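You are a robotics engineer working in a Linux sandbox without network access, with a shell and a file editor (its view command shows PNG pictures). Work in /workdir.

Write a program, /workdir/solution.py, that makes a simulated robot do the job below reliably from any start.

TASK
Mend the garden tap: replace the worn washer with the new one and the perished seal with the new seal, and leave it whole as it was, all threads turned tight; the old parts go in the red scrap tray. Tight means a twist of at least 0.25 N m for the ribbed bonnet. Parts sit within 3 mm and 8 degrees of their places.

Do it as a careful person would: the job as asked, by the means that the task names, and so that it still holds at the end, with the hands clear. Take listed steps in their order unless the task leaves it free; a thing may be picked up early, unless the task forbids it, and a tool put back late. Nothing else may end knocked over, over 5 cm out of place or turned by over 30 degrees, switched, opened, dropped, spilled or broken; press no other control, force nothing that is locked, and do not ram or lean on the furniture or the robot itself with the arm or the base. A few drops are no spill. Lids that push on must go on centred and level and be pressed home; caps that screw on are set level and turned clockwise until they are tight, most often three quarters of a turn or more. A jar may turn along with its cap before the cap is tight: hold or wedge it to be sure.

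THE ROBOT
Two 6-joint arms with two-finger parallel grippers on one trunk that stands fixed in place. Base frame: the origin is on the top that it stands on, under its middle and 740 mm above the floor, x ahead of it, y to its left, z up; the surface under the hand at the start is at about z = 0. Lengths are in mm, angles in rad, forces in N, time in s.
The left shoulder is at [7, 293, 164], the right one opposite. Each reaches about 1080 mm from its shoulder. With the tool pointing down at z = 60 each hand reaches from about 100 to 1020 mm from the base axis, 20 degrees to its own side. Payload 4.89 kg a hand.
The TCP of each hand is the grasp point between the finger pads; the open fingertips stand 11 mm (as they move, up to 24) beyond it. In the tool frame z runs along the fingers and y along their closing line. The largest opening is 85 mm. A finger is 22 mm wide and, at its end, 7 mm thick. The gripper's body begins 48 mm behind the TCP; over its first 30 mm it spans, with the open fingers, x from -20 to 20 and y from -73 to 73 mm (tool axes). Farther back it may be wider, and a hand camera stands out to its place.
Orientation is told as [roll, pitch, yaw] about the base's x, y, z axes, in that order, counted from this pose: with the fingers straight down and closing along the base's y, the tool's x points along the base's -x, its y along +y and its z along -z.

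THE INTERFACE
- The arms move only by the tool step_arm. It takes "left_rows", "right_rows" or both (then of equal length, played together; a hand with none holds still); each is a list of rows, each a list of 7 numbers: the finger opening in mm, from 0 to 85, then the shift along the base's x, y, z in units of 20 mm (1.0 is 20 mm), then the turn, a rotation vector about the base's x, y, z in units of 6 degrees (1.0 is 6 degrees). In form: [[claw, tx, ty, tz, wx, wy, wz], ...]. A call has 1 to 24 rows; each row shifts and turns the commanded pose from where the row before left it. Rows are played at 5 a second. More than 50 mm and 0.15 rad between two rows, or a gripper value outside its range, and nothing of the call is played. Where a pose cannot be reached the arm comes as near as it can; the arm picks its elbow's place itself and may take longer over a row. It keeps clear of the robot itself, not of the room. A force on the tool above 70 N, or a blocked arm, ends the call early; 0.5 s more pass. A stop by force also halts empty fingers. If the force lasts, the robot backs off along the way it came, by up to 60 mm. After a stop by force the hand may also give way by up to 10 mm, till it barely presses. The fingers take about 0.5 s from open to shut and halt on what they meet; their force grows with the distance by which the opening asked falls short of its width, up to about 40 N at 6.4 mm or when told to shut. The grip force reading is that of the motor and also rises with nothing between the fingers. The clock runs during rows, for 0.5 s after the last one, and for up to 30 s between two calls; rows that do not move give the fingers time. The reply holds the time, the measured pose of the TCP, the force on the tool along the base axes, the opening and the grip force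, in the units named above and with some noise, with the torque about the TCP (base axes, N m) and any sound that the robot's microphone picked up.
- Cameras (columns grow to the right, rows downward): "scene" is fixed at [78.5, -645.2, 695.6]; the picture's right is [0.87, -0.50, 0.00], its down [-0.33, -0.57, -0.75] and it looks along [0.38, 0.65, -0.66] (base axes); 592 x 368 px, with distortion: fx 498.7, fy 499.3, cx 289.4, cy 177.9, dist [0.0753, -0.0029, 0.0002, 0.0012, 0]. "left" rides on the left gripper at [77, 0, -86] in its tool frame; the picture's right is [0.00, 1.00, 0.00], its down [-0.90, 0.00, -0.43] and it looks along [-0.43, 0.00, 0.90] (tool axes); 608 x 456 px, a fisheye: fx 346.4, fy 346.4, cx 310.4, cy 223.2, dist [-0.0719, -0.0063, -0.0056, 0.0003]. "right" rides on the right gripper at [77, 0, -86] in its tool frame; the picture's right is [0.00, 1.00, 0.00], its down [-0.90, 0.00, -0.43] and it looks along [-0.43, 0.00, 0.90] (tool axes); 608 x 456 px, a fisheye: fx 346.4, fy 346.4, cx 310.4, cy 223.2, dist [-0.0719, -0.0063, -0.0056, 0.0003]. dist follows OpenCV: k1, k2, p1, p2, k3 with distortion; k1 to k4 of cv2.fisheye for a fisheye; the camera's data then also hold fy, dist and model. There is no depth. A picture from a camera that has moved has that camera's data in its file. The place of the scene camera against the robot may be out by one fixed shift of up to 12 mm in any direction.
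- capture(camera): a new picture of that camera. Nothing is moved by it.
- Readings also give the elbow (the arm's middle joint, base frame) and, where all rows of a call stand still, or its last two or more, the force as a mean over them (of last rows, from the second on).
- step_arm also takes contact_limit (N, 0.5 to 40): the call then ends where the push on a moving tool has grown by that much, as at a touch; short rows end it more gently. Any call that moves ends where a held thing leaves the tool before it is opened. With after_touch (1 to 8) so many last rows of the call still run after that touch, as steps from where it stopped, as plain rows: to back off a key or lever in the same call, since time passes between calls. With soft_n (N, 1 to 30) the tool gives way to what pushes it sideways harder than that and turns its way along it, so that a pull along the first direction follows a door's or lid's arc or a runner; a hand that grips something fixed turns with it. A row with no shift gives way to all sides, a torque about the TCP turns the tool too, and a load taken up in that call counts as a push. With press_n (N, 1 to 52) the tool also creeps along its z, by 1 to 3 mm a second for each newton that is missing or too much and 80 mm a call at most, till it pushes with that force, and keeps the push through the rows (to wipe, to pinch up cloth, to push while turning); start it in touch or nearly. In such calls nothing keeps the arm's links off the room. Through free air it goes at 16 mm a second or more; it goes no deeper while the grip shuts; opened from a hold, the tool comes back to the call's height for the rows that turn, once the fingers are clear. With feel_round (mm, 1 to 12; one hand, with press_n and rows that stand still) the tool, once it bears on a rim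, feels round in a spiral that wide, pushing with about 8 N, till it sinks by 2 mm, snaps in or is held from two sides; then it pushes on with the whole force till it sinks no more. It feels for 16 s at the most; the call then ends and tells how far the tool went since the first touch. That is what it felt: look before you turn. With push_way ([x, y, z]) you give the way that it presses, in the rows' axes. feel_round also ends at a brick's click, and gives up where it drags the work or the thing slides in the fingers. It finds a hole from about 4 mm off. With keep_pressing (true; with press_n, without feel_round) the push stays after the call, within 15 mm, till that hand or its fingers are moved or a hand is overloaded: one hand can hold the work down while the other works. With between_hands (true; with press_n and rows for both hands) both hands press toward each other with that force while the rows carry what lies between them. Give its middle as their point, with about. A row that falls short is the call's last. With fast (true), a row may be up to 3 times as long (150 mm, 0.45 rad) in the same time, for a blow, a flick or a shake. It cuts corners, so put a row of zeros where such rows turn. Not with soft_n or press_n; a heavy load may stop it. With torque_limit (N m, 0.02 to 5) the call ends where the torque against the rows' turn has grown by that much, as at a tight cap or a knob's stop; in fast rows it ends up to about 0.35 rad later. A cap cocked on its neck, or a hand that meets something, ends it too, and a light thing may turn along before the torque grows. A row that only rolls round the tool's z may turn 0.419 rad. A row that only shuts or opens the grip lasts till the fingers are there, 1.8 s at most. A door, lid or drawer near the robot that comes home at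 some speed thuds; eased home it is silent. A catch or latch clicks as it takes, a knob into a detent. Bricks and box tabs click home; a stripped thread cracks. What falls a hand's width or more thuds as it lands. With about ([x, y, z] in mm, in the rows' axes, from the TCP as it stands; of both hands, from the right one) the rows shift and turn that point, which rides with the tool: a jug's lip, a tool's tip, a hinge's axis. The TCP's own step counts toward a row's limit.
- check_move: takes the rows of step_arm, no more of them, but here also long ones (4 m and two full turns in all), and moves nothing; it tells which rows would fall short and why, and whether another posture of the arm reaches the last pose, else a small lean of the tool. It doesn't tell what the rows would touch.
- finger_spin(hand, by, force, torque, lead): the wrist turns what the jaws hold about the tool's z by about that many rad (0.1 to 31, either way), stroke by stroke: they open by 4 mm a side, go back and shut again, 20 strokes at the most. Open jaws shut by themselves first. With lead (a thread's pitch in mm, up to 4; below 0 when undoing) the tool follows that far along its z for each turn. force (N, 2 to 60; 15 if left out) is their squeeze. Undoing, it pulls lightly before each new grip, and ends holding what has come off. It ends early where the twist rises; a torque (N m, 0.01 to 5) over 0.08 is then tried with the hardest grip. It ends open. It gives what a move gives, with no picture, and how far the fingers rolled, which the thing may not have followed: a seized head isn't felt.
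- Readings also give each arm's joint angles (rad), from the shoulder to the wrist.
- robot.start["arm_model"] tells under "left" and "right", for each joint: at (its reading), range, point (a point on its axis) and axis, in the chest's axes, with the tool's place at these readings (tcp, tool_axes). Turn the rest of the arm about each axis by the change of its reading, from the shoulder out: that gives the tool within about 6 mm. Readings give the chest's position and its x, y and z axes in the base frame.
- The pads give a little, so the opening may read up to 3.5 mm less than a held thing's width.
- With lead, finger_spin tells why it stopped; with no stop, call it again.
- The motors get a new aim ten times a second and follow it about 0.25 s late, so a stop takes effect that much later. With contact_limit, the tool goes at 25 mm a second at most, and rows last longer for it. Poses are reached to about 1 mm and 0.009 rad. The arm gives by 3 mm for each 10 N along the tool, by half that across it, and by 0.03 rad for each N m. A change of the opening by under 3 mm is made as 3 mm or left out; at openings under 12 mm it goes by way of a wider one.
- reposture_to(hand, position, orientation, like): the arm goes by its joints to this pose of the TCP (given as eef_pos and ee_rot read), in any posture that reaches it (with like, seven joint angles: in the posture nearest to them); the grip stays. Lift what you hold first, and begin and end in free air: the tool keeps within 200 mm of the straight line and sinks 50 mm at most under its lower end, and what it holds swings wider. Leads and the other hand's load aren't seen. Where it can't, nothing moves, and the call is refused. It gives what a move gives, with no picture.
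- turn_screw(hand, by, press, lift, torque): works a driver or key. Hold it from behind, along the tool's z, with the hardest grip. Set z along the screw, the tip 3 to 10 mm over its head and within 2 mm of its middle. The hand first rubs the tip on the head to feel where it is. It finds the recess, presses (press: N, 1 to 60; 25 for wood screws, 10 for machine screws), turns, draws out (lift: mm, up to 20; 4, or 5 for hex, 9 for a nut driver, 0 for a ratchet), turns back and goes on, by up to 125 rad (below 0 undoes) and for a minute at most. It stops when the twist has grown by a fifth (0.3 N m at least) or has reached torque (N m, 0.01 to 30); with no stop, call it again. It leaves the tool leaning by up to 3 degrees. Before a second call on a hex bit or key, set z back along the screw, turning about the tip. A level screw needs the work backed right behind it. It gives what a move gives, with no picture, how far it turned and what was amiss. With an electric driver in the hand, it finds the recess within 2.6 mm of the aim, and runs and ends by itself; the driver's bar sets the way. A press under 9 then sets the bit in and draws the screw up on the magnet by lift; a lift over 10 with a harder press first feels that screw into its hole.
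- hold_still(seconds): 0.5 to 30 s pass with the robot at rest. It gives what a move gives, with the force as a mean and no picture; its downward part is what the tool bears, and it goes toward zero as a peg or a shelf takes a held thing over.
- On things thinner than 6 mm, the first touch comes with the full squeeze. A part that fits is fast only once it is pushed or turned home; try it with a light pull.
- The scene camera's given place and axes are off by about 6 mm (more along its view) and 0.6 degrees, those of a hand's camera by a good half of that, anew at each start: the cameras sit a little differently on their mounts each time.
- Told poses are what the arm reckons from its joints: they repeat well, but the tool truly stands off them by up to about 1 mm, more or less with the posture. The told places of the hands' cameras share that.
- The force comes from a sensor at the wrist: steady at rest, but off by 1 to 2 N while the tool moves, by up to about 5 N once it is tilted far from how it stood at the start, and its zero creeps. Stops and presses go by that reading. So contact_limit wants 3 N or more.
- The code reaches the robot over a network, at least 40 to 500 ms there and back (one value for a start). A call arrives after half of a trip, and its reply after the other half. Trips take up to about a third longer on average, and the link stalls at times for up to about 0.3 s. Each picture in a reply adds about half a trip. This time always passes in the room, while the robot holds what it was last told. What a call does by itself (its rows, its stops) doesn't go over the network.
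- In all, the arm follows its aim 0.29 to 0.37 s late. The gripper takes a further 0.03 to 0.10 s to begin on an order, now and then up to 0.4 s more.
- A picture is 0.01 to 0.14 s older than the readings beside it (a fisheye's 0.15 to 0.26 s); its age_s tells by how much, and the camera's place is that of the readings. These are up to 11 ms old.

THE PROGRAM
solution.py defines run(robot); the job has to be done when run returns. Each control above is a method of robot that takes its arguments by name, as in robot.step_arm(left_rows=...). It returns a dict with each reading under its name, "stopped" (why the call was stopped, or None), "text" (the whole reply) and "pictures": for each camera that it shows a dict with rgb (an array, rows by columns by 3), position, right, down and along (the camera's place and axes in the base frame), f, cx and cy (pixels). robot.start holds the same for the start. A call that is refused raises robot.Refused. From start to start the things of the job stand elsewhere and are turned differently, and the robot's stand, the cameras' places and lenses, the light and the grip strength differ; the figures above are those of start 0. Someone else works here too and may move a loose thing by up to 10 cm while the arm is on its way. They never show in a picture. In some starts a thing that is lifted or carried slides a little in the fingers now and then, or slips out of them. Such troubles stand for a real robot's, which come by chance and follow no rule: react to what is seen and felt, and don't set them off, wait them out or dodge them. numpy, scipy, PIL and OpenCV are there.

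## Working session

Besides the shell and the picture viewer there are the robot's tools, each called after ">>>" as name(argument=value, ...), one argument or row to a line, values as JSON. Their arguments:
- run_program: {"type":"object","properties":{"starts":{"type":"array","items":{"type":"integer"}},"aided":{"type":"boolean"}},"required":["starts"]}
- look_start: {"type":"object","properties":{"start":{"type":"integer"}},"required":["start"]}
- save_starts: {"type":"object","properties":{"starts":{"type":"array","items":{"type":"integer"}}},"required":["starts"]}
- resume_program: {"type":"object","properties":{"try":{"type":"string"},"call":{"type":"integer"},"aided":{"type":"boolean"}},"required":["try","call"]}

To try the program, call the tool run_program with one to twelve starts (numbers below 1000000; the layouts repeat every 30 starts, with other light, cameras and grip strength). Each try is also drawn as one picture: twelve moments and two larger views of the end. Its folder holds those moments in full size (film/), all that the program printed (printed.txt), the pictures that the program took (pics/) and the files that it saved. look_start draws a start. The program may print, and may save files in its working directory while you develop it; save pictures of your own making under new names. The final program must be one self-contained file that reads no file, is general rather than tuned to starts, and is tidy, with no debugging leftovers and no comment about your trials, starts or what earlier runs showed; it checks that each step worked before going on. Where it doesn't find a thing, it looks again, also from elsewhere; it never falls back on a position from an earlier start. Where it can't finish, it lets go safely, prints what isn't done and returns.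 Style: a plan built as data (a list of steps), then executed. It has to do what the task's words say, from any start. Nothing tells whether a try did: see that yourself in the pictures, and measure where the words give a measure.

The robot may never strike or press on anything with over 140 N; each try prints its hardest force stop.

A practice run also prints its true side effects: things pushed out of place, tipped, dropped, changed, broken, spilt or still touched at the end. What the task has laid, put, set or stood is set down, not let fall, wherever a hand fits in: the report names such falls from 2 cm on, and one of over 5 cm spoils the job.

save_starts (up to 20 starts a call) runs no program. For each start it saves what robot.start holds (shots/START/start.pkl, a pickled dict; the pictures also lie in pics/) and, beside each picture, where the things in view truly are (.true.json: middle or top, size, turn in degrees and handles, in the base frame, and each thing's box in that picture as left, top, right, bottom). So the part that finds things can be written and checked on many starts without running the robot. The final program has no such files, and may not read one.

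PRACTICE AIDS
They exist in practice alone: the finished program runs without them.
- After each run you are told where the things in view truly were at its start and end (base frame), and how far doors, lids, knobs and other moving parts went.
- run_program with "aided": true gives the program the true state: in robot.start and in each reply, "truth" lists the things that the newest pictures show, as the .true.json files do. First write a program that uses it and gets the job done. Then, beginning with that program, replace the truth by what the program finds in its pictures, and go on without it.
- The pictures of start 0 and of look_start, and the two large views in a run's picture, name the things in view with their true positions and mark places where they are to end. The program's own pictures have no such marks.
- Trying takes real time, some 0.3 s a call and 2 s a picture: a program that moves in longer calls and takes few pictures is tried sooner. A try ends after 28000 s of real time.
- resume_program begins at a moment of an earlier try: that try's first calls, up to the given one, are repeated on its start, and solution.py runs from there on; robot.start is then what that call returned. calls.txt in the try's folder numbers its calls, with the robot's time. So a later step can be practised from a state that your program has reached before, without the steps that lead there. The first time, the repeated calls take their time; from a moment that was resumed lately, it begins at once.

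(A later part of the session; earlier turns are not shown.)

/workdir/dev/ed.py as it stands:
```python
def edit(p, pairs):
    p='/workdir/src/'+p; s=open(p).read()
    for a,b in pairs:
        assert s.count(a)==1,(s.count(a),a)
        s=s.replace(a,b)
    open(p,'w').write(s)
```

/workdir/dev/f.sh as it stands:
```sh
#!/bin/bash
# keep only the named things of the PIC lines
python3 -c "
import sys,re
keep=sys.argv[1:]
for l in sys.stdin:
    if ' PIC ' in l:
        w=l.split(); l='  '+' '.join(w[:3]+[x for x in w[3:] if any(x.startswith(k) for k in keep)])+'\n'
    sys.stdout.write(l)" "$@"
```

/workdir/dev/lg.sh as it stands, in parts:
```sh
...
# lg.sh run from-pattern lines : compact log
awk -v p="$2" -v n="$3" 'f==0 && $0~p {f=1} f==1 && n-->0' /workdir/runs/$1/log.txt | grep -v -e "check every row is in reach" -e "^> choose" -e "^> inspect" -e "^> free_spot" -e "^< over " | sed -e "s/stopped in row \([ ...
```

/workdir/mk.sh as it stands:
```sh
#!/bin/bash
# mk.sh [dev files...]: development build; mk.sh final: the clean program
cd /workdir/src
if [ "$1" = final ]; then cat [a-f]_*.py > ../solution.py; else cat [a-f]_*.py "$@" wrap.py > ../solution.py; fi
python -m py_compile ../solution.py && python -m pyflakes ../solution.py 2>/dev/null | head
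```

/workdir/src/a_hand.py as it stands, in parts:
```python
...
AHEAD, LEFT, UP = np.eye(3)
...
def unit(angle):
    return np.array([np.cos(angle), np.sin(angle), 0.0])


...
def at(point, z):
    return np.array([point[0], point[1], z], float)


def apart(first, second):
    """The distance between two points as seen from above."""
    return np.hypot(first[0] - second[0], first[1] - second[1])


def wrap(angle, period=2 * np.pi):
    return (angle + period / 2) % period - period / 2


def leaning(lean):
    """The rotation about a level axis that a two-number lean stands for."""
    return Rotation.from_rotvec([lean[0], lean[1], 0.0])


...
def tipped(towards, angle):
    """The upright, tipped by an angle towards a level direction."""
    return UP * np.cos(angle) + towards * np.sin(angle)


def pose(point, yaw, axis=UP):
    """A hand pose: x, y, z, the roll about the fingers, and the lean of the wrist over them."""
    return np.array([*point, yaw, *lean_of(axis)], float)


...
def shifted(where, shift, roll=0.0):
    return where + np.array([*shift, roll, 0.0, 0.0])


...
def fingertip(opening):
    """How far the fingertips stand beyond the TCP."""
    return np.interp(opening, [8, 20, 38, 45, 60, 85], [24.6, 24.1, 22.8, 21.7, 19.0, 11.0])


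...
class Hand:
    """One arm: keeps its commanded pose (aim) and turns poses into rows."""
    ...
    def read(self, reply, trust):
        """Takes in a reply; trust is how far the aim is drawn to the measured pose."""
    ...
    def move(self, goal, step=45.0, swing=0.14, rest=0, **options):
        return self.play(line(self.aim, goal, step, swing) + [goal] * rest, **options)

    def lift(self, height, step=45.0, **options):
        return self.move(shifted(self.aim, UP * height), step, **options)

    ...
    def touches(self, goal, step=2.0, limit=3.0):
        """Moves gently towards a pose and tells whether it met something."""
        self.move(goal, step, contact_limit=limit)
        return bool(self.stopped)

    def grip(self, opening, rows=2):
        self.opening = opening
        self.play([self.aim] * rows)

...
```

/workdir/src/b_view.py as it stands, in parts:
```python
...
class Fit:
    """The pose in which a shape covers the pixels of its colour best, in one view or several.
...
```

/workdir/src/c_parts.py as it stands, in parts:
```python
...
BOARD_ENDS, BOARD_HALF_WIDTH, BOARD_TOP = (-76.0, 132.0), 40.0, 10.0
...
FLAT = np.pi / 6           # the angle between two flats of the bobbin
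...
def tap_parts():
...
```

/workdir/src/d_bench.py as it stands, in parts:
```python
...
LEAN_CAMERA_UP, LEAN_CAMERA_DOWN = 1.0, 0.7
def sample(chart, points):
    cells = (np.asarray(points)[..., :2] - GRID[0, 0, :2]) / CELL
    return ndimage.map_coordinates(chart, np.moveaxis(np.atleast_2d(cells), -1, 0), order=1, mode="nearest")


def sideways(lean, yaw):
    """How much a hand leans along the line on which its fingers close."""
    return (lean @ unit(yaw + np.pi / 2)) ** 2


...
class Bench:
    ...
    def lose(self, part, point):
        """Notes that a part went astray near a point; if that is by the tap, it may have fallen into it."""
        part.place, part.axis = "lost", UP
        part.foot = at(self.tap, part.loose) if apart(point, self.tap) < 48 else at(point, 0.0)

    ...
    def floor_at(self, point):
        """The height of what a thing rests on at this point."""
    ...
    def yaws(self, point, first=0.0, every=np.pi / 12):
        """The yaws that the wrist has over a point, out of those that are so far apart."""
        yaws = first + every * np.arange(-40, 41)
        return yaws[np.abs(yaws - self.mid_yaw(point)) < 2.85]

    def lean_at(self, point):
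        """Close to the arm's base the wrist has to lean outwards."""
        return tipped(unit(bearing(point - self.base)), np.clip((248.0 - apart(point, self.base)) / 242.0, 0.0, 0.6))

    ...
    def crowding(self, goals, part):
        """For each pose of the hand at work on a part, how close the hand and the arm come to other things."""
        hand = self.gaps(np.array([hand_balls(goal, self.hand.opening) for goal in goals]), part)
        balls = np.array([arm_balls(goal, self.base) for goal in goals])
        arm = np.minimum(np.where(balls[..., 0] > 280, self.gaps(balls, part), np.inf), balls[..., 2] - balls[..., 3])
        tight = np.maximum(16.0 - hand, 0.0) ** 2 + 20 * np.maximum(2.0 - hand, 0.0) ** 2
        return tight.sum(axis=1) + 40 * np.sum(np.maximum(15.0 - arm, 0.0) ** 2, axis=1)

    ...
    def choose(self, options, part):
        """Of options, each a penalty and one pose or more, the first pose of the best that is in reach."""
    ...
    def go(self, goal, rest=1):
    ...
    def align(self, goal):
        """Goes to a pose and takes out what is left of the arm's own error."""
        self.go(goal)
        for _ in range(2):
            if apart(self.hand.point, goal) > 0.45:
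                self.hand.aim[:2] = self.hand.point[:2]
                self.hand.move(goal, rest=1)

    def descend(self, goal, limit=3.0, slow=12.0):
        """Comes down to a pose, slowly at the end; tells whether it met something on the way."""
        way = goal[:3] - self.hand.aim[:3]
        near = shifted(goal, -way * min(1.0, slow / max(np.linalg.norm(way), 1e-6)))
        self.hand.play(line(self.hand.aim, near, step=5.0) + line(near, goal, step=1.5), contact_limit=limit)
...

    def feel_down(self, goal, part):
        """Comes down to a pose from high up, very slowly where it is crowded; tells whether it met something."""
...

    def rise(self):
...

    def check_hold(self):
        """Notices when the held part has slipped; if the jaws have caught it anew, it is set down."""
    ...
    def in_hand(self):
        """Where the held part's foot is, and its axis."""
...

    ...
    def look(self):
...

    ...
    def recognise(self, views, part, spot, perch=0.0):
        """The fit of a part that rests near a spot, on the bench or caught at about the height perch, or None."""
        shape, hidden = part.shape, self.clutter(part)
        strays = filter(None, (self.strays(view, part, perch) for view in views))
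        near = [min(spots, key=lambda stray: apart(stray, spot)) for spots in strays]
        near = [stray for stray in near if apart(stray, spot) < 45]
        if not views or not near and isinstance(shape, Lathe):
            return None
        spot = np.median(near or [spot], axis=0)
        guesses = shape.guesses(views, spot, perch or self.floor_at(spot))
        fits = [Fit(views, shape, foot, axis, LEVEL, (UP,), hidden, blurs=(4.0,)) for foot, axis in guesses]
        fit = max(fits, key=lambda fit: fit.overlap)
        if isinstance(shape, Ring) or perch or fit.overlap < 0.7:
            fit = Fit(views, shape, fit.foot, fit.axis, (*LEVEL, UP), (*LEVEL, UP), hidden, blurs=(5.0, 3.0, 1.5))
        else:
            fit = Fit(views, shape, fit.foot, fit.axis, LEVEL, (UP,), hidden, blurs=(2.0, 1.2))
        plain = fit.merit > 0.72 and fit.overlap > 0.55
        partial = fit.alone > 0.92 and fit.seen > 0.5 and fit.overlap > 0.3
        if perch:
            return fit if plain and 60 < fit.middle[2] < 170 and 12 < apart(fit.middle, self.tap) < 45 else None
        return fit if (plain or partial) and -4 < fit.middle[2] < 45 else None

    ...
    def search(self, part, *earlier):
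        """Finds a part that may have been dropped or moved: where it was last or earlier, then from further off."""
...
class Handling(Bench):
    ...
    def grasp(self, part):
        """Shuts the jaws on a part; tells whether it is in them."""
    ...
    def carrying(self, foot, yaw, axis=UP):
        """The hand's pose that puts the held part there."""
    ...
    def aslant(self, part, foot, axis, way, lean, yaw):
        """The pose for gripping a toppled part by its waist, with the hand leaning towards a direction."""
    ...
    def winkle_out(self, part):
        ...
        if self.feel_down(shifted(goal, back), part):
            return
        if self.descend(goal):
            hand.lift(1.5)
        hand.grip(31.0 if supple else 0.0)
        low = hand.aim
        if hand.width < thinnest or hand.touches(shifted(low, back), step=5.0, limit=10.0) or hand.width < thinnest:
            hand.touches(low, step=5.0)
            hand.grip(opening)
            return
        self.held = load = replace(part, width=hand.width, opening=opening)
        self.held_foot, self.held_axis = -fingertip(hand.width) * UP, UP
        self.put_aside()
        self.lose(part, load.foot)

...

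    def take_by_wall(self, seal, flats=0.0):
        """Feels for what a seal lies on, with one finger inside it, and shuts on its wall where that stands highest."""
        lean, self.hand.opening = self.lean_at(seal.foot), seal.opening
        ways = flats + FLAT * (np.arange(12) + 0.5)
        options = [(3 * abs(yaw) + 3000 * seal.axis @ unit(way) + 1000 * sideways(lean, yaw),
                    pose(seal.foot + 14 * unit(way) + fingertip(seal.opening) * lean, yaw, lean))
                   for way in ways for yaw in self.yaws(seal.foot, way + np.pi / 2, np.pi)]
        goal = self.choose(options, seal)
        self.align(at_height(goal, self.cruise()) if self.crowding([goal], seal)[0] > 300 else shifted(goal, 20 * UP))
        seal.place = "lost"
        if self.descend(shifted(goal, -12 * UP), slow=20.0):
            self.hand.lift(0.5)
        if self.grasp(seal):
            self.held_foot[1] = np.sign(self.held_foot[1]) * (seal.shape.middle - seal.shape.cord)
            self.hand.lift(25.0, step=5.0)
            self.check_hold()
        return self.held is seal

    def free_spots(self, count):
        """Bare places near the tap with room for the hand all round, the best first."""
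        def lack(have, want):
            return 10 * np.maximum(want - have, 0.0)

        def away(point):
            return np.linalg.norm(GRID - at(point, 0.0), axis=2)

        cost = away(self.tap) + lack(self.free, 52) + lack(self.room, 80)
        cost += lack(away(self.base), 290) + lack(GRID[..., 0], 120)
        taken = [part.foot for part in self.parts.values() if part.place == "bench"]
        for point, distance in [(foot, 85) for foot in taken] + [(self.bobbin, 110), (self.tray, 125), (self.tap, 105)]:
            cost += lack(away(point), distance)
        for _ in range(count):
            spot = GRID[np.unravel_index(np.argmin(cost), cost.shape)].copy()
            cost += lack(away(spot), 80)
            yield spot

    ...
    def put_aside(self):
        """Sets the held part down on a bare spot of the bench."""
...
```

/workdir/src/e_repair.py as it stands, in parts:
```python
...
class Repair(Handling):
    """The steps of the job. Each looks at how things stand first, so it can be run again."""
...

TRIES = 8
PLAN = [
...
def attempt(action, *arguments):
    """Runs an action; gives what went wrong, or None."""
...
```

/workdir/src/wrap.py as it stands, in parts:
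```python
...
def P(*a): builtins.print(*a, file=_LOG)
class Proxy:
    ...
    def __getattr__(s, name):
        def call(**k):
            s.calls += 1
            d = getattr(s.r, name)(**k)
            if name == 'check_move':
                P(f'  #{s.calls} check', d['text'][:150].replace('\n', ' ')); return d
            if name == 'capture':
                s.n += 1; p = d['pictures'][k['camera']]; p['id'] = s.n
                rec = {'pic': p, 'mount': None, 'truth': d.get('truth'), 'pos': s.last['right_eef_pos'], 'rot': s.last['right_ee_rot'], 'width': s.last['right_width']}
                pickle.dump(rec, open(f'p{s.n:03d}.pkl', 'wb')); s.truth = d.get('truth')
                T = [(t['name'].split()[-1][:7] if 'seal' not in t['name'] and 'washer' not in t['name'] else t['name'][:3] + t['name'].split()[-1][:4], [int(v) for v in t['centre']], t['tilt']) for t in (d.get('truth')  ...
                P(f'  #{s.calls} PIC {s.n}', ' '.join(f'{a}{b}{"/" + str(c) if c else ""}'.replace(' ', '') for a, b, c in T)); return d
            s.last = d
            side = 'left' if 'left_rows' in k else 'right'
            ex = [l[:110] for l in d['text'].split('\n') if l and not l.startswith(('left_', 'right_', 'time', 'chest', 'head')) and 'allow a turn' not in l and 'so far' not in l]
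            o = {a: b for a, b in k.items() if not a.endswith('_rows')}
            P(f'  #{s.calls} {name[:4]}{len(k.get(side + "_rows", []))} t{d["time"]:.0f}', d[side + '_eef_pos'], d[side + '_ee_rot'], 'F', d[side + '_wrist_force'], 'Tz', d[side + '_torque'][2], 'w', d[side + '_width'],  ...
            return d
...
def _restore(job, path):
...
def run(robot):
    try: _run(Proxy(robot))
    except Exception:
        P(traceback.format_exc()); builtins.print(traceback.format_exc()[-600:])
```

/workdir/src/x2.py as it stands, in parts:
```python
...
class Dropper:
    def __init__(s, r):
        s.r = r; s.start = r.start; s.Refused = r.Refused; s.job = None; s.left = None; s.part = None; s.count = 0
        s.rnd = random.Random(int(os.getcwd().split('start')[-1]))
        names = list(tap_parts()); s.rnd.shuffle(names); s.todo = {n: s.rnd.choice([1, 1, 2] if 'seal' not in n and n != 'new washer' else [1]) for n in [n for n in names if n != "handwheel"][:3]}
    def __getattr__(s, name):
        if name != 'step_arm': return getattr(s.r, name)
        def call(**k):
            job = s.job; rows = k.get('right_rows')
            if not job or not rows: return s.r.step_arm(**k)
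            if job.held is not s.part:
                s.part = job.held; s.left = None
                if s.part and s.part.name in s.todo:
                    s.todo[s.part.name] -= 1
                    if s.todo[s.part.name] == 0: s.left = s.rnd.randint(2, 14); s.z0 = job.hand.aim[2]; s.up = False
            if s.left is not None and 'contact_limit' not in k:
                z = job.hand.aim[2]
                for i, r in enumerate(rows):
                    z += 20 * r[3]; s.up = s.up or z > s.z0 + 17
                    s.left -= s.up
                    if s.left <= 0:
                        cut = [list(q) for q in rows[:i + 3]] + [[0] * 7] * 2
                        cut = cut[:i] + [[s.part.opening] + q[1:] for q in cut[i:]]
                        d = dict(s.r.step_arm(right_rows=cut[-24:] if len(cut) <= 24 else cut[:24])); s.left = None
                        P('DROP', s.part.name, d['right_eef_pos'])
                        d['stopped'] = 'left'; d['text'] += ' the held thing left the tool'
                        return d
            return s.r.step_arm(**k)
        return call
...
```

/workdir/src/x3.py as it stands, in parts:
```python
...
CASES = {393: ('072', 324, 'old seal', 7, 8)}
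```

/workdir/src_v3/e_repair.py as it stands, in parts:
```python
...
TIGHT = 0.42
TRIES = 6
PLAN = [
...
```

```bash
cd /workdir; sed -n 1,110p runs/073_start393/log.txt | grep -v "check\|^> choose\|^< over\|^> recog\|^< study\|^< search" | dev/f.sh perseal | sed -e "s/stopped in row \([0-9]*\) (right hand): the force on the tool changed by as much as was asked; the commanded pose now /TOUCH \1/" -e "s/'contact_limit'/cl/" -e 's/, /,/g' | cut -c1-170; grep -c "^> winkle" runs/073_start393/log.txt
```

```text
> scrap_old_seal [] 
> on_neck ['old seal'] 
  #1 step6 t555 [217.9,-100.3,165.0] [0.005,0.002,0.014] F [0.4,0.6,-0.2] Tz -0.02 w 46.0  
  #2 PIC 1 perseal[203,-71,12]/180
  #3 step6 t557 [217.9,-100.3,164.8] [0.002,0.002,-1.553] F [0.3,-0.5,0.3] Tz -0.01 w 46.0  
  #4 PIC 2 perseal[203,-71,12]/180
< on_neck False
   AT old seal lost [217.91 -99.99  98.  ] tilt 0 way 0 [sc 0.00 al 1.00 seen 0.64 ov 0.00]
> locate ['old seal'] 
> search ['old seal'] 
> study ['old seal',[217.91,-99.99,98.0]] 
  #6 step5 t565 [217.6,-100.2,156.5] [0.0,0.0,-2.096] F [0.1,-0.5,-0.3] Tz -0.04 w 70.0  
  #7 PIC 3 perseal[203,-71,12]/180
  #9 step7 t568 [217.4,-100.2,156.3] [-0.003,-0.002,0.0] F [0.5,0.3,-0.2] Tz -0.01 w 70.0  
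  #10 PIC 4 perseal[203,-71,12]/180
  #12 step7 t571 [217.4,-100.1,156.0] [0.002,0.003,2.096] F [0.6,0.2,-0.3] Tz -0.03 w 70.0  
  #13 PIC 5 perseal[203,-71,12]/180
< recognise ('FIT',[200.07,-73.37,25.6],[-0.46,-0.4,0.79],37.59,0.99,0.96,0.44)
   AT old seal bench [200.07 -73.37  25.6 ] tilt 38 way -139 [sc 0.99 al 0.96 seen 0.44 ov 0.80]
> winkle_out ['old seal'] 
< choose [191.53,-72.76,35.97,-0.07,-0.05,-0.7]
  #15 step18 t583 [166.8,-70.8,156.4] [-0.002,-0.701,-0.072] F [0.4,0.5,0.1] Tz -0.01 w 52.0  
  #16 step2 t585 [165.6,-71.6,156.4] [-0.002,-0.701,-0.07] F [0.8,0.7,-0.2] Tz -0.04 w 52.0  
  #17 step2 t586 [165.8,-70.6,156.5] [-0.003,-0.701,-0.07] F [0.6,0.6,-0.5] Tz -0.01 w 52.0  
  #18 step24 t592 [166.0,-70.2,67.5] [-0.003,-0.701,-0.07] F [0.8,0.5,0.6] Tz -0.01 w 52.0 {cl: 3.0} 
  #19 step14 t595 [192.2,-72.7,36.6] [-0.002,-0.701,-0.07] F [0.4,0.3,0.0] Tz 0.02 w 52.0 {cl: 3.0} 
  #20 step2 t597 [192.1,-72.6,36.6] [-0.002,-0.701,-0.07] F [0.2,0.5,-0.1] Tz 0.01 w 31.2  
  #21 step8 t599 [166.0,-70.6,67.5] [-0.002,-0.701,-0.07] F [0.9,0.4,-0.3] Tz 0.01 w 30.8 {cl: 10.0} 
> put_aside [] 
< choose [308.0,-264.0,25.52,0.0,0.0,0.0]
  #23 step10 t602 [308.4,-264.4,160.6] [0.007,0.002,0.0] F [0.1,-0.3,-0.5] Tz -0.02 w 30.8  
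  #24 PIC 6 perseal[205,-74,12]/180
> set_down [[308.0,-264.0,25.52,0.0,0.0,0.0],'bench'] 
  #25 step3 t604 [308.2,-264.2,48.5] [-0.005,0.001,-0.002] F [0.0,-0.5,0.0] Tz -0.03 w 30.8  
  #26 step12 t607 [308.7,-264.3,23.4] [-0.003,0.0,-0.002] F [0.6,-0.3,-0.1] Tz -0.03 w 30.8 {cl: 3.0} ['TOUCH 9l']
  #27 step1 t608 [308.5,-264.3,24.6] [-0.003,0.0,-0.002] F [0.4,-0.4,-0.7] Tz -0.02 w 30.8  
> release ['bench'] 
  #28 step2 t610 [308.6,-264.2,25.4] [-0.003,0.0,-0.002] F [0.4,-0.5,-0.5] Tz -0.01 w 52.0  
  #29 step2 t611 [308.2,-264.4,44.9] [-0.003,0.0,-0.002] F [-0.1,-0.1,-1.3] Tz -0.02 w 52.0  
> search ['old seal',[200.07,-73.37,25.6]] 
> study ['old seal',[308.5,-264.37,0.0]] 
  #30 step3 t612 [308.0,-263.9,155.9] [-0.004,-0.002,-0.002] F [0.7,-0.4,-0.8] Tz -0.02 w 52.0  
  #32 step8 t615 [308.5,-264.0,134.8] [0.0,0.0,-2.095] F [0.5,-0.1,-0.3] Tz -0.03 w 70.0  
  #33 PIC 7 perseal[205,-74,12]/180
  #35 step9 t618 [308.5,-263.9,135.1] [0.007,0.002,0.004] F [0.3,-0.5,-0.3] Tz -0.01 w 70.0  
  #36 PIC 8 perseal[205,-74,12]/180
  #38 step9 t622 [308.2,-263.7,134.5] [0.002,0.0,2.1] F [-0.2,0.1,0.0] Tz -0.01 w 70.0  
  #39 PIC 9 perseal[205,-74,12]/180
   AT old seal lost [ 308.5  -264.37    0.  ] tilt 0 way 0 [sc 0.00 al 1.00 seen 1.00 ov 0.00]
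> study ['old seal',[200.07,-73.37,25.6]] 
  #40 step1 t627 [307.7,-264.0,156.5] [0.0,0.0,2.098] F [0.2,-0.8,-1.0] Tz -0.01 w 70.0  
  #42 step9 t630 [200.1,-73.4,155.8] [0.0,-0.002,3.137] F [0.5,-0.6,-0.5] Tz -0.01 w 70.0  
  #43 PIC 10 perseal[205,-74,12]/180
  #45 step7 t633 [200.3,-73.5,155.6] [-0.002,-0.002,1.047] F [0.2,0.2,-0.1] Tz -0.02 w 70.0  
  #46 PIC 11 perseal[205,-74,12]/180
  #48 step7 t636 [200.1,-73.6,156.1] [0.003,0.0,-1.049] F [0.0,-0.2,-0.5] Tz -0.01 w 70.0  
  #49 PIC 12 perseal[205,-74,12]/180
< recognise ('FIT',[205.31,-73.8,13.29],[0.02,-0.0,1.0],1.18,0.97,0.94,0.57)
   AT old seal bench [205.31 -73.8   13.29] tilt 1 way -9 [sc 0.97 al 0.94 seen 0.57 ov 0.77]
< locate ['View','View','View']
> take_by_wall ['old seal'] 
< choose [218.83,-70.17,37.48,-1.31,0.0,0.0]
  #51 step3 t645 [219.5,-70.3,156.1] [0.002,0.002,-1.307] F [0.1,0.0,-0.2] Tz -0.01 w 18.0  
  #52 step2 t646 [218.2,-70.0,156.0] [0.002,0.002,-1.307] F [0.1,0.4,-0.4] Tz -0.02 w 18.0  
  #53 step2 t647 [219.2,-70.3,156.2] [0.002,0.002,-1.307] F [0.3,-0.1,-0.7] Tz -0.01 w 18.0  
  #54 step24 t650 [219.5,-70.2,112.1] [0.0,0.0,-1.307] F [0.0,0.4,0.7] Tz -0.01 w 18.0 {cl: 3.0} ['TOUCH 11']
  #55 step1 t652 [219.5,-70.3,112.1] [0.002,0.002,-1.307] F [0.0,0.2,0.2] Tz -0.01 w 18.0  
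> grasp ['old seal'] 
  #56 step2 t653 [219.3,-70.4,112.2] [0.002,0.002,-1.307] F [0.6,-0.3,-0.2] Tz 0.0 w 0.0  
  #57 step2 t654 [219.3,-70.4,112.2] [0.002,0.002,-1.307] F [0.1,0.0,-0.3] Tz -0.01 w 18.0  
< grasp False
< take_by_wall False
> locate ['old seal'] 
> search ['old seal'] 
> study ['old seal',[205.31,-73.8,13.29]] 
  #58 step1 t656 [219.0,-70.7,156.4] [0.004,0.002,-1.307] F [0.3,-0.3,-1.3] Tz -0.01 w 18.0  
  #60 step3 t657 [204.8,-73.6,155.7] [0.0,-0.002,-1.049] F [0.5,-0.6,-0.4] Tz -0.01 w 70.0  
  #61 PIC 13 perseal[205,-74,12]/180
  #63 step7 t660 [204.8,-73.6,155.6] [-0.005,-0.003,1.044] F [0.6,0.1,-0.4] Tz -0.02 w 70.0  
  #64 PIC 14 perseal[205,-74,12]/180
  #66 step7 t663 [204.8,-73.5,155.3] [-0.005,0.002,-3.14] F [0.2,0.0,-0.5] Tz -0.02 w 70.0  
  #67 PIC 15 perseal[205,-74,12]/180
< recognise ('FIT',[205.2,-73.81,12.88],[0.01,-0.02,1.0],1.32,0.98,0.98,0.55)
64
```

```bash
cd /workdir; cat > /tmp/e.py <<'E'
exec(open('/workdir/dev/ed.py').read())
s=open('/workdir/src/d_bench.py').read()
a=s.index('    def take_by_wall'); b=s.index('    def free_spots')
s=s[:a]+'''    def take_by_wall(self, seal, flats=0.0):
        """Feels for what a seal lies on, with one finger inside it, and shuts on its wall where that stands highest.

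        On the board it may lie under the pipe; there the hand can reach in aslant."""
        def astride(way, yaw, slant):
            lean = tipped(unit(yaw), slant) if slant else self.lean_at(seal.foot)
            tip = seal.foot + 14 * unit(way) - 9 * slant * unit(yaw) + 7 * abs(slant) * UP
            penalty = 3 * abs(yaw) + 3000 * seal.axis @ unit(way) + 1000 * sideways(lean, yaw) + 2000 * abs(slant)
            return penalty, pose(tip + fingertip(seal.opening) * lean, yaw, lean)

        hand, on_board = self.hand, self.floor_at(seal.foot) == BOARD_TOP
        slants, hand.opening = (0.0, LEAN_CAMERA_DOWN, -LEAN_CAMERA_DOWN) if on_board else (0.0,), seal.opening
        goal = self.choose([astride(way, yaw, slant) for way in flats + FLAT * (np.arange(12) + 0.5)
                            for yaw in self.yaws(seal.foot, way + np.pi / 2, np.pi) for slant in slants], seal)
        back, seal.place = 50 * leaning(goal[4:]).apply(UP) if on_board else 25 * UP, "lost"
        if not on_board and self.crowding([goal], seal)[0] < 300:
            self.align(shifted(goal, 20 * UP))
        elif not self.feel_down(shifted(goal, back), seal):
            self.descend(shifted(goal, 8 * UP))
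        if self.descend(shifted(goal, -12 * UP), slow=20.0):
            hand.lift(0.5)
        if self.grasp(seal):
            self.held_foot[1] = np.sign(self.held_foot[1]) * (seal.shape.middle - seal.shape.cord)
        hand.move(shifted(hand.aim, back), step=5.0)
        self.check_hold()
        return self.held is seal

'''+s[b:]
open('/workdir/src/d_bench.py','w').write(s)
edit('d_bench.py', [('''            hand.grip(opening)
            return
        self.held = load''','''            hand.grip(opening)
            hand.touches(shifted(low, back), step=5.0, limit=10.0)
            return
        self.held = load''')])
edit('e_repair.py', [('TRIES = 8', 'TRIES = 6')])
edit('wrap.py', [("            s.calls += 1\n", "            s.calls += 1\n            if s.calls > globals().get('MAXCALLS', 1000): raise SystemExit\n"),
 ("    except Exception:\n        P(traceback", "    except SystemExit: builtins.print('CUT: too many calls')\n    except Exception:\n        P(traceback")])
E
python /tmp/e.py; echo "MAXCALLS = 130" >> src/x3.py; ./mk.sh x3.py
```

```text
(no output)
```

>>> resume_program(
  try="runs/072_start393",
  call=348,
  aided=true,
)

```text
start 393: the program ran to its end; ended at 627 s after 43 calls; force stops 0; side effects: none; picture: runs/074_start393/film.png
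truly, at the start (base frame, mm): new washer middle [141.0, -212.0, 16.0], turned 104.0 degrees; new seal middle [321.0, -153.0, 21.0], turned -57.0 degrees; ribbed bonnet middle [218.0, -100.0, 110.0], turned -90.0 degrees; blue handwheel middle [218.0, -100.0, 152.0], turned -90.0 degrees; perished seal middle [218.0, -100.0, 90.0], turned -90.0 degrees; tap scrap top [238.0, 150.0, 4.0], turned -90.0 degrees; garden tap leaflet middle [513.0, -85.0, 133.0], turned -94.0 degrees; steel parts dish middle [598.0, -620.0, 21.0], turned -90.0 degrees; lid middle [628.0, 380.0, 153.0], turned -90.0 degrees; single bobbin block middle [321.0, -153.0, 11.0], turned -57.0 degrees
truly, at the end (base frame, mm): new washer middle [141.0, -212.0, 16.0], turned 104.0 degrees; new seal middle [317.0, -157.0, 22.0], turned -50.0 degrees; brass spindle middle [307.0, 43.0, 30.0], turned 0.0 degrees; ribbed bonnet middle [120.0, -128.0, 19.0], turned 133.0 degrees; blue handwheel middle [312.0, -43.0, 11.0], turned -60.0 degrees; worn washer middle [239.0, 180.0, 20.0], turned 30.0 degrees; perished seal middle [226.0, 131.0, 6.0], turned -109.0 degrees; tap scrap top [238.0, 150.0, 4.0], turned -90.0 degrees; red scrap tray middle [238.0, 150.0, 11.0], turned -90.0 degrees; single bobbin block middle [321.0, -155.0, 11.0], turned -57.0 degrees; garden tap leaflet middle [513.0, -85.0, 133.0], turned -94.0 degrees
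```

```bash
cd /workdir; cat > dev/l2.sh <<'E'
#!/bin/bash
# l2.sh run from to keep... : compact log lines
r=$1; a=$2; b=$3; shift 3
sed -n ${a},${b}p /workdir/runs/$r/log.txt | grep -v "check\|^> choose\|^< over\|^> recog\|^< study\|^< search\|^< locate\|^> search\|^> grasp\|^< sight\|^> sight" | /workdir/dev/f.sh "$@" | sed -e "s/stopped in row \([0-9]*\) (right hand): the force on the tool changed by as much as was asked; the commanded pose now /TOUCH \1/" -e "s/'contact_limit'/cl/" -e 's/, /,/g' | cut -c1-150
E
chmod +x dev/l2.sh; dev/l2.sh 074_start393 20 150 perseal | grep -v "w 70\.\|PIC"
```

```text
< recognise ('FIT',[201.12,-72.8,22.26],[-0.33,-0.38,0.86],30.15,1.0,1.0,0.41)
   AT old seal bench [201.12 -72.8   22.26] tilt 30 way -132 [sc 1.00 al 1.00 seen 0.41 ov 0.83]
> take_by_wall ['old seal'] 
< choose [188.53,-61.68,45.66,0.26,0.18,-0.68]
  #15 step16 t581 [157.8,-70.3,156.6] [0.004,-0.696,0.257] F [1.5,-0.7,-0.5] Tz 0.09 w 18.0  
  #16 step2 t582 [157.8,-70.3,156.7] [0.003,-0.696,0.259] F [1.4,-0.8,0.0] Tz 0.11 w 18.0  
  #17 step2 t584 [157.0,-69.0,155.5] [0.003,-0.696,0.259] F [1.4,-1.1,-0.3] Tz 0.14 w 18.0  
  #18 step21 t589 [156.7,-69.5,84.3] [-0.003,-0.703,0.264] F [0.4,-0.4,-0.1] Tz 0.06 w 18.0 {cl: 3.0} 
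  #19 step15 t593 [188.6,-61.0,54.4] [-0.003,-0.703,0.264] F [0.8,-0.8,-0.4] Tz 0.12 w 18.0 {cl: 3.0} 
  #20 step15 t597 [188.6,-60.8,35.2] [-0.003,-0.703,0.264] F [0.8,-0.6,0.1] Tz 0.11 w 18.0 {cl: 3.0} ['TOUCH 15']
  #21 step1 t598 [188.6,-60.8,35.2] [-0.003,-0.703,0.264] F [0.7,-0.8,-0.3] Tz 0.12 w 18.0  
  #22 step2 t600 [188.6,-60.9,35.5] [-0.005,-0.705,0.264] F [1.1,-1.1,1.3] Tz 0.1 w 3.6  
< grasp True
  #23 step10 t602 [158.0,-68.3,74.0] [-0.005,-0.703,0.263] F [1.0,-1.2,-1.0] Tz 0.14 w 3.6  
< take_by_wall True
> put_in_tray [-24.0] 
> over [[239.02,125.31,4.0]] 
< choose [250.97,139.58,15.17,-0.79,-0.38,0.03]
  #25 step13 t606 [250.1,139.6,159.7] [-0.293,-0.241,-0.747] F [-0.3,0.9,0.2] Tz 0.03 w 3.6  
> set_down [[250.97,139.58,15.17,-0.79,-0.38,0.03],'tray'] 
  #27 step3 t608 [250.6,140.7,37.1] [-0.292,-0.241,-0.747] F [-0.6,1.5,0.4] Tz 0.03 w 3.6  
  #28 step12 t610 [250.4,140.2,31.5] [-0.293,-0.241,-0.747] F [-0.8,1.8,0.1] Tz 0.05 w 3.6 {cl: 3.0} ['TOUCH 3l']
  #29 step1 t611 [250.5,140.6,33.8] [-0.292,-0.241,-0.747] F [-0.5,1.8,-0.1] Tz 0.02 w 3.6  
> release ['tray'] 
  #30 step2 t612 [250.3,140.3,33.7] [-0.293,-0.241,-0.756] F [-0.5,1.8,-0.2] Tz 0.04 w 18.0  
  #31 step2 t613 [250.4,140.0,53.4] [-0.292,-0.241,-0.756] F [-0.3,2.1,0.0] Tz 0.02 w 18.0  
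  #32 step8 t616 [238.7,125.9,120.9] [0.003,-0.002,-0.791] F [0.3,-0.1,-0.6] Tz -0.02 w 18.0  
   AT old seal lost [238.58 126.32   6.2 ] tilt 0 way 0 [sc 1.00 al 1.00 seen 1.00 ov 0.82]
> study ['old seal',[238.58,126.32,6.2]] 
  #34 step1 t618 [238.3,125.7,156.3] [0.003,-0.002,-0.791] F [-0.1,0.1,-0.5] Tz -0.03 w 18.0  
< recognise ('FIT',[225.7,131.13,7.69],[0.03,0.0,1.0],1.8,1.0,1.0,1.0)
   AT old seal tray [225.7  131.13   7.69] tilt 2 way 4 [sc 1.00 al 1.00 seen 1.00 ov 0.84]
STATE after scrap_old_seal call 43
```

```bash
cd /workdir; cat > /tmp/e.py <<'E'
exec(open('/workdir/dev/ed.py').read())
edit('d_bench.py', [('''        plain = fit.merit > 0.72''','''        if isinstance(shape, Ring) and self.floor_at(spot) == BOARD_TOP:   # seen from one side only, it may seem aslant
            flat = Fit(views, shape, at(fit.foot, BOARD_TOP + shape.cord), hidden=hidden, blurs=(5.0, 2.5, 1.5))
            fit = flat if flat.overlap > fit.overlap - 0.08 else fit
        plain = fit.merit > 0.72''')])
E
python /tmp/e.py; python dev/w14.py old.seal:074_start393:1 old.seal:072_start393:1 2>&1 | tail -3
cat > src/x7.py <<'E'

import os, random, glob
MAXCALLS = 520
def dev_run(robot):
    s = int(os.getcwd().split('start')[-1]); rnd = random.Random(s + SEED)
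    job = Repair.__new__(Repair); job.robot = robot; job.hand = hand = Hand(robot, 'right'); job.parts = tap_parts()
    aim = job.hand.aim.copy()
    _restore(job, f'/workdir/runs/{CASES[s][0]}_start{s}/state{CASES[s][1]:03d}.pkl')
    job.hand.aim = aim; job.held = None; job.balked = []
    def tries(action):
        for _ in range(2):
            t = attempt(action)
            if t is None: return True
            print('  ', t); attempt(job.recover)
    def drop(seal):
        for _ in range(10):
            p = np.array([rnd.uniform(150, 330), rnd.uniform(-260, 200), 95.0])
            if abs(p[0] - job.tap[0]) < 75 or apart(p, job.tray) < 110 or apart(p, job.base) < 260: continue
            g = job.choose([(rnd.random() * 50, job.carrying(p, y, tipped(unit(y), rnd.uniform(1.35, 1.55)))) for y in job.yaws(p, every=FLAT)], seal)
            if job.crowding([g], seal)[0] < 200: break
        else: return
        job.go(g); hand.grip(30.0, rows=4); foot = job.in_hand()[0]; job.held = None; job.lose(seal, foot)
        job.rise(); job.go(pose(at(foot, 200), 0.0)); job.look()
        T = {t['name']: t for t in robot.truth or []}.get(seal.name.replace('old', 'perished'))
        P('DROP', seal.name, foot); print('drop', seal.name, foot.round(), T and (np.round(T['centre']), T['tilt']), robot.calls)
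    old, new = job.parts['old seal'], job.parts['new seal']
    for k in range(NOLD):
        old.place = 'lost'; job.search(old)
        if job.take_by_wall(old): attempt(drop, old)
        if job.held: job.put_aside()
        if not tries(job.scrap_old_seal): break
    if not tries(job.take_new_seal): return
    for k in range(NNEW):
        attempt(drop, new)
        if job.held: continue
        if not tries(job.take_new_seal): break
    print('end', robot.calls)
SEED, NOLD, NNEW = 0, 4, 3
E
for s in 390 401; do grep "STATE after scrap_old" runs/072_start$s/log.txt; done
```

```text
    raise self._value
IndexError: list index out of range
STATE after scrap_old_seal call 231
STATE after scrap_old_seal call 218
```

```bash
cd /workdir; python dev/w14.py old.seal:072_start393:1 2>&1 | tail -3; echo "CASES = {390: ('072', 231), 401: ('072', 218)}" >> src/x7.py; ./mk.sh x7.py
```

```text
FALSE 393 old seal 51 off  33 sc 0.97 al 0.94 seen 0.37 ov 0.72 err [ 0.6 -0.   0.2] z 12 tilt 0/180 7s
```

>>> resume_program(
  try="runs/072_start390",
  call=231,
  aided=true,
)

```text
start 390: the program ran to its end; ended at 1068 s after 404 calls; force stops 0; side effects: tap seal is still touched; picture: runs/075_start390/film.png
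truly, at the start (base frame, mm): new washer middle [427.0, -39.0, 16.0], turned 81.0 degrees; new seal middle [307.0, -209.0, 21.0], turned -127.0 degrees; ribbed bonnet middle [268.0, -50.0, 110.0], turned -90.0 degrees; blue handwheel middle [268.0, -50.0, 152.0], turned -90.0 degrees; perished seal middle [268.0, -50.0, 90.0], turned -90.0 degrees; tap scrap top [288.0, 200.0, 4.0], turned -90.0 degrees; garden tap leaflet middle [560.0, -97.0, 133.0], turned -92.0 degrees; lid middle [678.0, 430.0, 153.0], turned -90.0 degrees; penetrating oil can middle [678.0, 430.0, 81.0], turned -90.0 degrees; red scrap tray middle [288.0, 200.0, 11.0], turned -90.0 degrees
truly, at the end (base frame, mm): new washer middle [427.0, -39.0, 16.0], turned 81.0 degrees; new seal middle [178.0, 21.0, 27.0], turned -26.0 degrees; brass spindle middle [364.0, -97.0, 30.0], turned 0.0 degrees; ribbed bonnet middle [168.0, -18.0, 19.0], turned 49.0 degrees; blue handwheel middle [180.0, -109.0, 11.0], turned 0.0 degrees; perished seal middle [285.0, 173.0, 6.0], turned 75.0 degrees; tap scrap top [287.0, 201.0, 4.0], turned -90.0 degrees; red scrap tray middle [287.0, 201.0, 11.0], turned -90.0 degrees; single bobbin block middle [303.0, -208.0, 11.0], turned -127.0 degrees; garden tap leaflet middle [560.0, -97.0, 133.0], turned -92.0 degrees
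drop old seal [153.  89.  95.] (array([101., -55.,   2.]), 0) 22
drop old seal [158. 146.  95.] None 107
drop old seal [186. -99.  95.] (array([166., -68.,   2.]), 180) 215
drop new seal [154.  95.  95.] (array([53., 55.,  2.]), 180) 269
   no pose for the new seal is in reach
drop new seal [165.  -1.  95.] (array([142.,   5.,  11.]), 148) 362
drop new seal [172.  31.  95.] (array([177.,  22.,   2.]), 0) 388
end 404
```

>>> resume_program(
  try="runs/072_start401",
  call=218,
  aided=true,
)

```text
start 401: the program ran to its end; ended at 365 s after 14 calls; force stops 0; side effects: none; picture: runs/076_start401/film.png
truly, at the start (base frame, mm): new washer middle [53.0, -80.0, 16.0], turned -63.0 degrees; new seal middle [381.0, -150.0, 21.0], turned -93.0 degrees; brass spindle middle [218.0, -50.0, 125.0], turned -90.0 degrees; ribbed bonnet middle [218.0, -50.0, 110.0], turned -90.0 degrees; blue handwheel middle [218.0, -50.0, 152.0], turned -90.0 degrees; perished seal middle [218.0, -50.0, 90.0], turned -90.0 degrees; tap scrap top [238.0, 200.0, 4.0], turned -90.0 degrees; lid middle [628.0, 430.0, 153.0], turned -90.0 degrees; garden tap leaflet middle [579.0, -71.0, 133.0], turned -96.0 degrees; single bobbin block middle [381.0, -150.0, 11.0], turned -93.0 degrees; penetrating oil can middle [628.0, 430.0, 81.0], turned -90.0 degrees
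truly, at the end (base frame, mm): new washer middle [53.0, -80.0, 16.0], turned -63.0 degrees; new seal middle [377.0, -150.0, 22.0], turned -94.0 degrees; brass spindle middle [224.0, -180.0, 30.0], turned 0.0 degrees; ribbed bonnet middle [128.0, -121.0, 19.0], turned 41.0 degrees; blue handwheel middle [314.0, -5.0, 11.0], turned -68.0 degrees; worn washer middle [239.0, 228.0, 20.0], turned 0.0 degrees; perished seal middle [239.0, 173.0, 6.0], turned 114.0 degrees; tap scrap top [238.0, 200.0, 4.0], turned -90.0 degrees; red scrap tray middle [238.0, 200.0, 11.0], turned -90.0 degrees; single bobbin block middle [381.0, -150.0, 11.0], turned -93.0 degrees; garden tap leaflet middle [579.0, -71.0, 133.0], turned -96.0 degrees
Traceback (most recent call last):
  File "solution.py", line 1882, in run
    try: _run(Proxy(robot))
         ~~~~^^^^^^^^^^^^^^
  File "solution.py", line 1790, in dev_run
    old.place = 'lost'; job.search(old)
                        ~~~~~~~~~~^^^^^
  File "solution.py", line 1862, in g
    try: r = _f(self, *a, **k)
             ~~^^^^^^^^^^^^^^^
  File "solution.py", line 979, in search
    raise Trouble(f"the {part.name} is not to be seen")
<run_path>.Trouble: the old seal is not to be seen
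```

```bash
cd /workdir; cp final_v4.py solution.py; cut -c1-200 runs/076_start401/log.txt | dev/f.sh perseal | head -30; echo ------; grep -n "^DROP\|<!\|^> winkle\|^> take_by\|^< take_by\|AT .* \(bench\|tray\)" runs/075_start390/log.txt | cut -c1-150
```

```text
> search ['old seal'] 
> study ['old seal', [238.3, 171.93, 6.2]] 
  #1 step1 t364 [237.8, 174.9, 156.4] [0.0, 0.004, -2.616] F [-0.4, 0.1, -0.3] Tz -0.03 w 18.0  
  #2 check right hand would fall short: row 1, 2, 3 (row 1: joint 6 at its end (1 is at the shoulder); short by 1.0 mm and 0.332 rad; another posture of the arm 
  #3 check right hand would fall short: row 1, 2, 3, 4, 5 (row 1: joint 6 at its end (1 is at the shoulder); short by 1.0 mm and 0.454 rad; another posture of th
  #4 check right hand would fall short: row 1, 2, 3, 4 (row 1: joint 6 at its end (1 is at the shoulder); short by 3.0 mm and 0.506 rad; another posture of the a
> recognise [[], 'old seal', [238.3, 171.93, 6.2], 0.0] 
< study []
   AT old seal lost [238.3  171.93   6.2 ] tilt 0 way 0 
  #5 check right hand would fall short: row 1, 2, 3 (row 1: joint 6 at its end (1 is at the shoulder); short by 27.0 mm and 0.419 rad; another posture of the arm
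  #6 check right hand would fall short: row 1, 2, 3 (row 1: joint 6 at its end (1 is at the shoulder); short by 76.0 mm and 0.489 rad; another posture of the arm
  #7 check right hand would fall short: row 1, 2, 3 (row 1: joint 6 at its end (1 is at the shoulder); short by 66.0 mm and 0.454 rad; another posture of the arm
  #8 check right hand would fall short: row 1, 2, 3 (row 1: joint 6 at its end (1 is at the shoulder); short by 27.0 mm and 0.419 rad; another posture of the arm
  #9 check right hand would fall short: row 1, 2, 3 (row 1: joint 6 at its end (1 is at the shoulder); short by 35.0 mm and 0.454 rad; another posture of the arm
  #10 check right hand would fall short: row 1, 2, 3, 4 (row 1: joint 6 at its end (1 is at the shoulder); short by 27.0 mm and 0.506 rad; another posture of the 
  #11 check right hand would fall short: row 1, 2, 3 (row 1: joint 6 at its end (1 is at the shoulder); short by 101.0 mm and 0.489 rad; another posture of the ar
  #12 check right hand would fall short: row 1, 2 (row 1: joint 6 at its end (1 is at the shoulder); short by 60.0 mm and 0.157 rad; another posture of the arm re
  #13 check right hand would fall short: row 1, 2, 3, 4, 5 (row 1: joint 6 at its end (1 is at the shoulder); short by 20.0 mm and 0.401 rad; another posture of t
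  #14 check right hand would fall short: row 1, 2, 3 (row 1: joint 6 at its end (1 is at the shoulder); short by 65.0 mm and 0.489 rad; another posture of the arm
<! search Trouble('the old seal is not to be seen') 
Traceback (most recent call last):
  File "solution.py", line 1882, in run
    try: _run(Proxy(robot))
         ~~~~^^^^^^^^^^^^^^
  File "solution.py", line 1790, in dev_run
    old.place = 'lost'; job.search(old)
                        ~~~~~~~~~~^^^^^
  File "solution.py", line 1862, in g
    try: r = _f(self, *a, **k)
             ~~^^^^^^^^^^^^^^^
------
16:   AT old seal tray [288.17 176.11   8.68] tilt 0 way 68 [sc 1.00 al 1.00 seen 1.00 ov 0.90]
18:> take_by_wall ['old seal'] 
29:< take_by_wall True
38:DROP old seal [152.55  88.65  94.87]
99:   AT old seal bench [100.84 -54.93   3.78] tilt 2 way 133 [sc 1.00 al 1.00 seen 1.00 ov 0.90]
102:> take_by_wall ['old seal'] 
115:< take_by_wall True
135:   AT old seal tray [287.96 176.02   6.2 ] tilt 0 way 0 [sc 0.99 al 1.00 seen 1.00 ov 0.84]
152:   AT old seal tray [288.74 175.52   8.71] tilt 1 way -30 [sc 1.00 al 1.00 seen 1.00 ov 0.90]
154:> take_by_wall ['old seal'] 
166:< take_by_wall True
178:DROP old seal [157.84 145.66  94.8 ]
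212:   AT old seal bench [91.12 83.99  4.42] tilt 1 way 170 [sc 1.00 al 1.00 seen 1.00 ov 0.90]
215:> take_by_wall ['old seal'] 
229:< take_by_wall True
249:   AT old seal tray [286.6 177.4   6.2] tilt 0 way 0 [sc 1.00 al 1.00 seen 1.00 ov 0.85]
266:   AT old seal tray [286.23 177.03   8.84] tilt 0 way 11 [sc 1.00 al 1.00 seen 1.00 ov 0.90]
268:> take_by_wall ['old seal'] 
282:< take_by_wall True
297:> take_by_wall ['old seal'] 
308:< take_by_wall True
328:   AT old seal tray [288.55 178.08   6.2 ] tilt 0 way 0 [sc 0.99 al 1.00 seen 1.00 ov 0.85]
345:   AT old seal tray [287.91 177.23   8.68] tilt 0 way 13 [sc 1.00 al 1.00 seen 1.00 ov 0.91]
347:> take_by_wall ['old seal'] 
358:< take_by_wall True
369:DROP old seal [186.23 -99.5   95.45]
386:   AT old seal bench [166.53 -68.15   3.51] tilt 1 way -2 [sc 0.99 al 1.00 seen 0.99 ov 0.87]
389:> take_by_wall ['old seal'] 
403:< take_by_wall True
424:   AT old seal tray [283.71 173.2    6.2 ] tilt 0 way 0 [sc 1.00 al 1.00 seen 1.00 ov 0.82]
444:   AT new seal bench [ 310.53 -211.32   23.89] tilt 6 way -32 [sc 1.00 al 1.00 seen 1.00 ov 0.82]
448:> take_by_wall ['new seal', -0.65] 
462:< take_by_wall True
471:DROP new seal [153.75  94.71  94.8 ]
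501:   AT new seal bench [51.31 54.78  6.89] tilt 0 way -23 [sc 1.00 al 1.00 seen 1.00 ov 0.87]
504:> take_by_wall ['new seal', 0.0] 
528:<! choose Trouble('no pose for the new seal is in reach') 
529:<! take_by_wall Trouble('no pose for the new seal is in reach') 
530:<! take_new_seal Trouble('no pose for the new seal is in reach') 
545:   AT new seal bench [50.8  54.81  7.55] tilt 1 way 85 [sc 1.00 al 1.00 seen 1.00 ov 0.90]
547:> winkle_out ['new seal'] 
598:   AT new seal bench [53.58 55.08  7.  ] tilt 39 way 0 [sc 1.00 al 1.00 seen 1.00 ov 0.90]
601:> take_by_wall ['new seal', 0.0] 
612:< take_by_wall True
624:DROP new seal [164.95  -0.94  94.99]
642:   AT new seal bench [142.26   5.48  12.94] tilt 31 way 140 [sc 1.00 al 1.00 seen 1.00 ov 0.85]
645:> take_by_wall ['new seal', 0.0] 
660:< take_by_wall True
670:DROP new seal [171.86  30.66  95.33]
688:   AT new seal bench [176.76  21.94   4.22] tilt 1 way 105 [sc 1.00 al 1.00 seen 1.00 ov 0.88]
691:> take_by_wall ['new seal', 0.0] 
703:< take_by_wall True
```

```bash
cd /workdir; sed -i 's/flat.overlap > fit.overlap - 0.08/flat.overlap > fit.overlap - 0.15/' src/d_bench.py; python dev/w14.py old.seal:072_start393:1 2>&1 | tail -2
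python - <<'E'
s=open('/workdir/src/x2.py').read()
a=s.index('        names = list(tap_parts())'); b=s.index('    def __getattr__')
s=s[:a]+"        s.todo = {n: s.rnd.choice([1, 2] if n != 'new washer' else [1]) for n in s.rnd.sample(['bonnet', 'spindle', 'handwheel', 'new washer'], 3)}\n"+s[b:]
open('/workdir/src/x8.py','w').write(s)
for f in ('x3','x7'):
    p=f'/workdir/src/{f}.py'; t=open(p).read()
    t=t.replace("job.hand.aim = aim;","aim[3] = job.hand.aim[3] + wrap(aim[3] - job.hand.aim[3]); job.hand.aim = aim;"); open(p,'w').write(t)
E
./mk.sh x8.py
```

```text
GOOD 393 old seal 51 off  33 sc 0.97 al 0.94 seen 0.37 ov 0.72 err [ 0.6 -0.   0.2] z 12 tilt 0/180 6s
```

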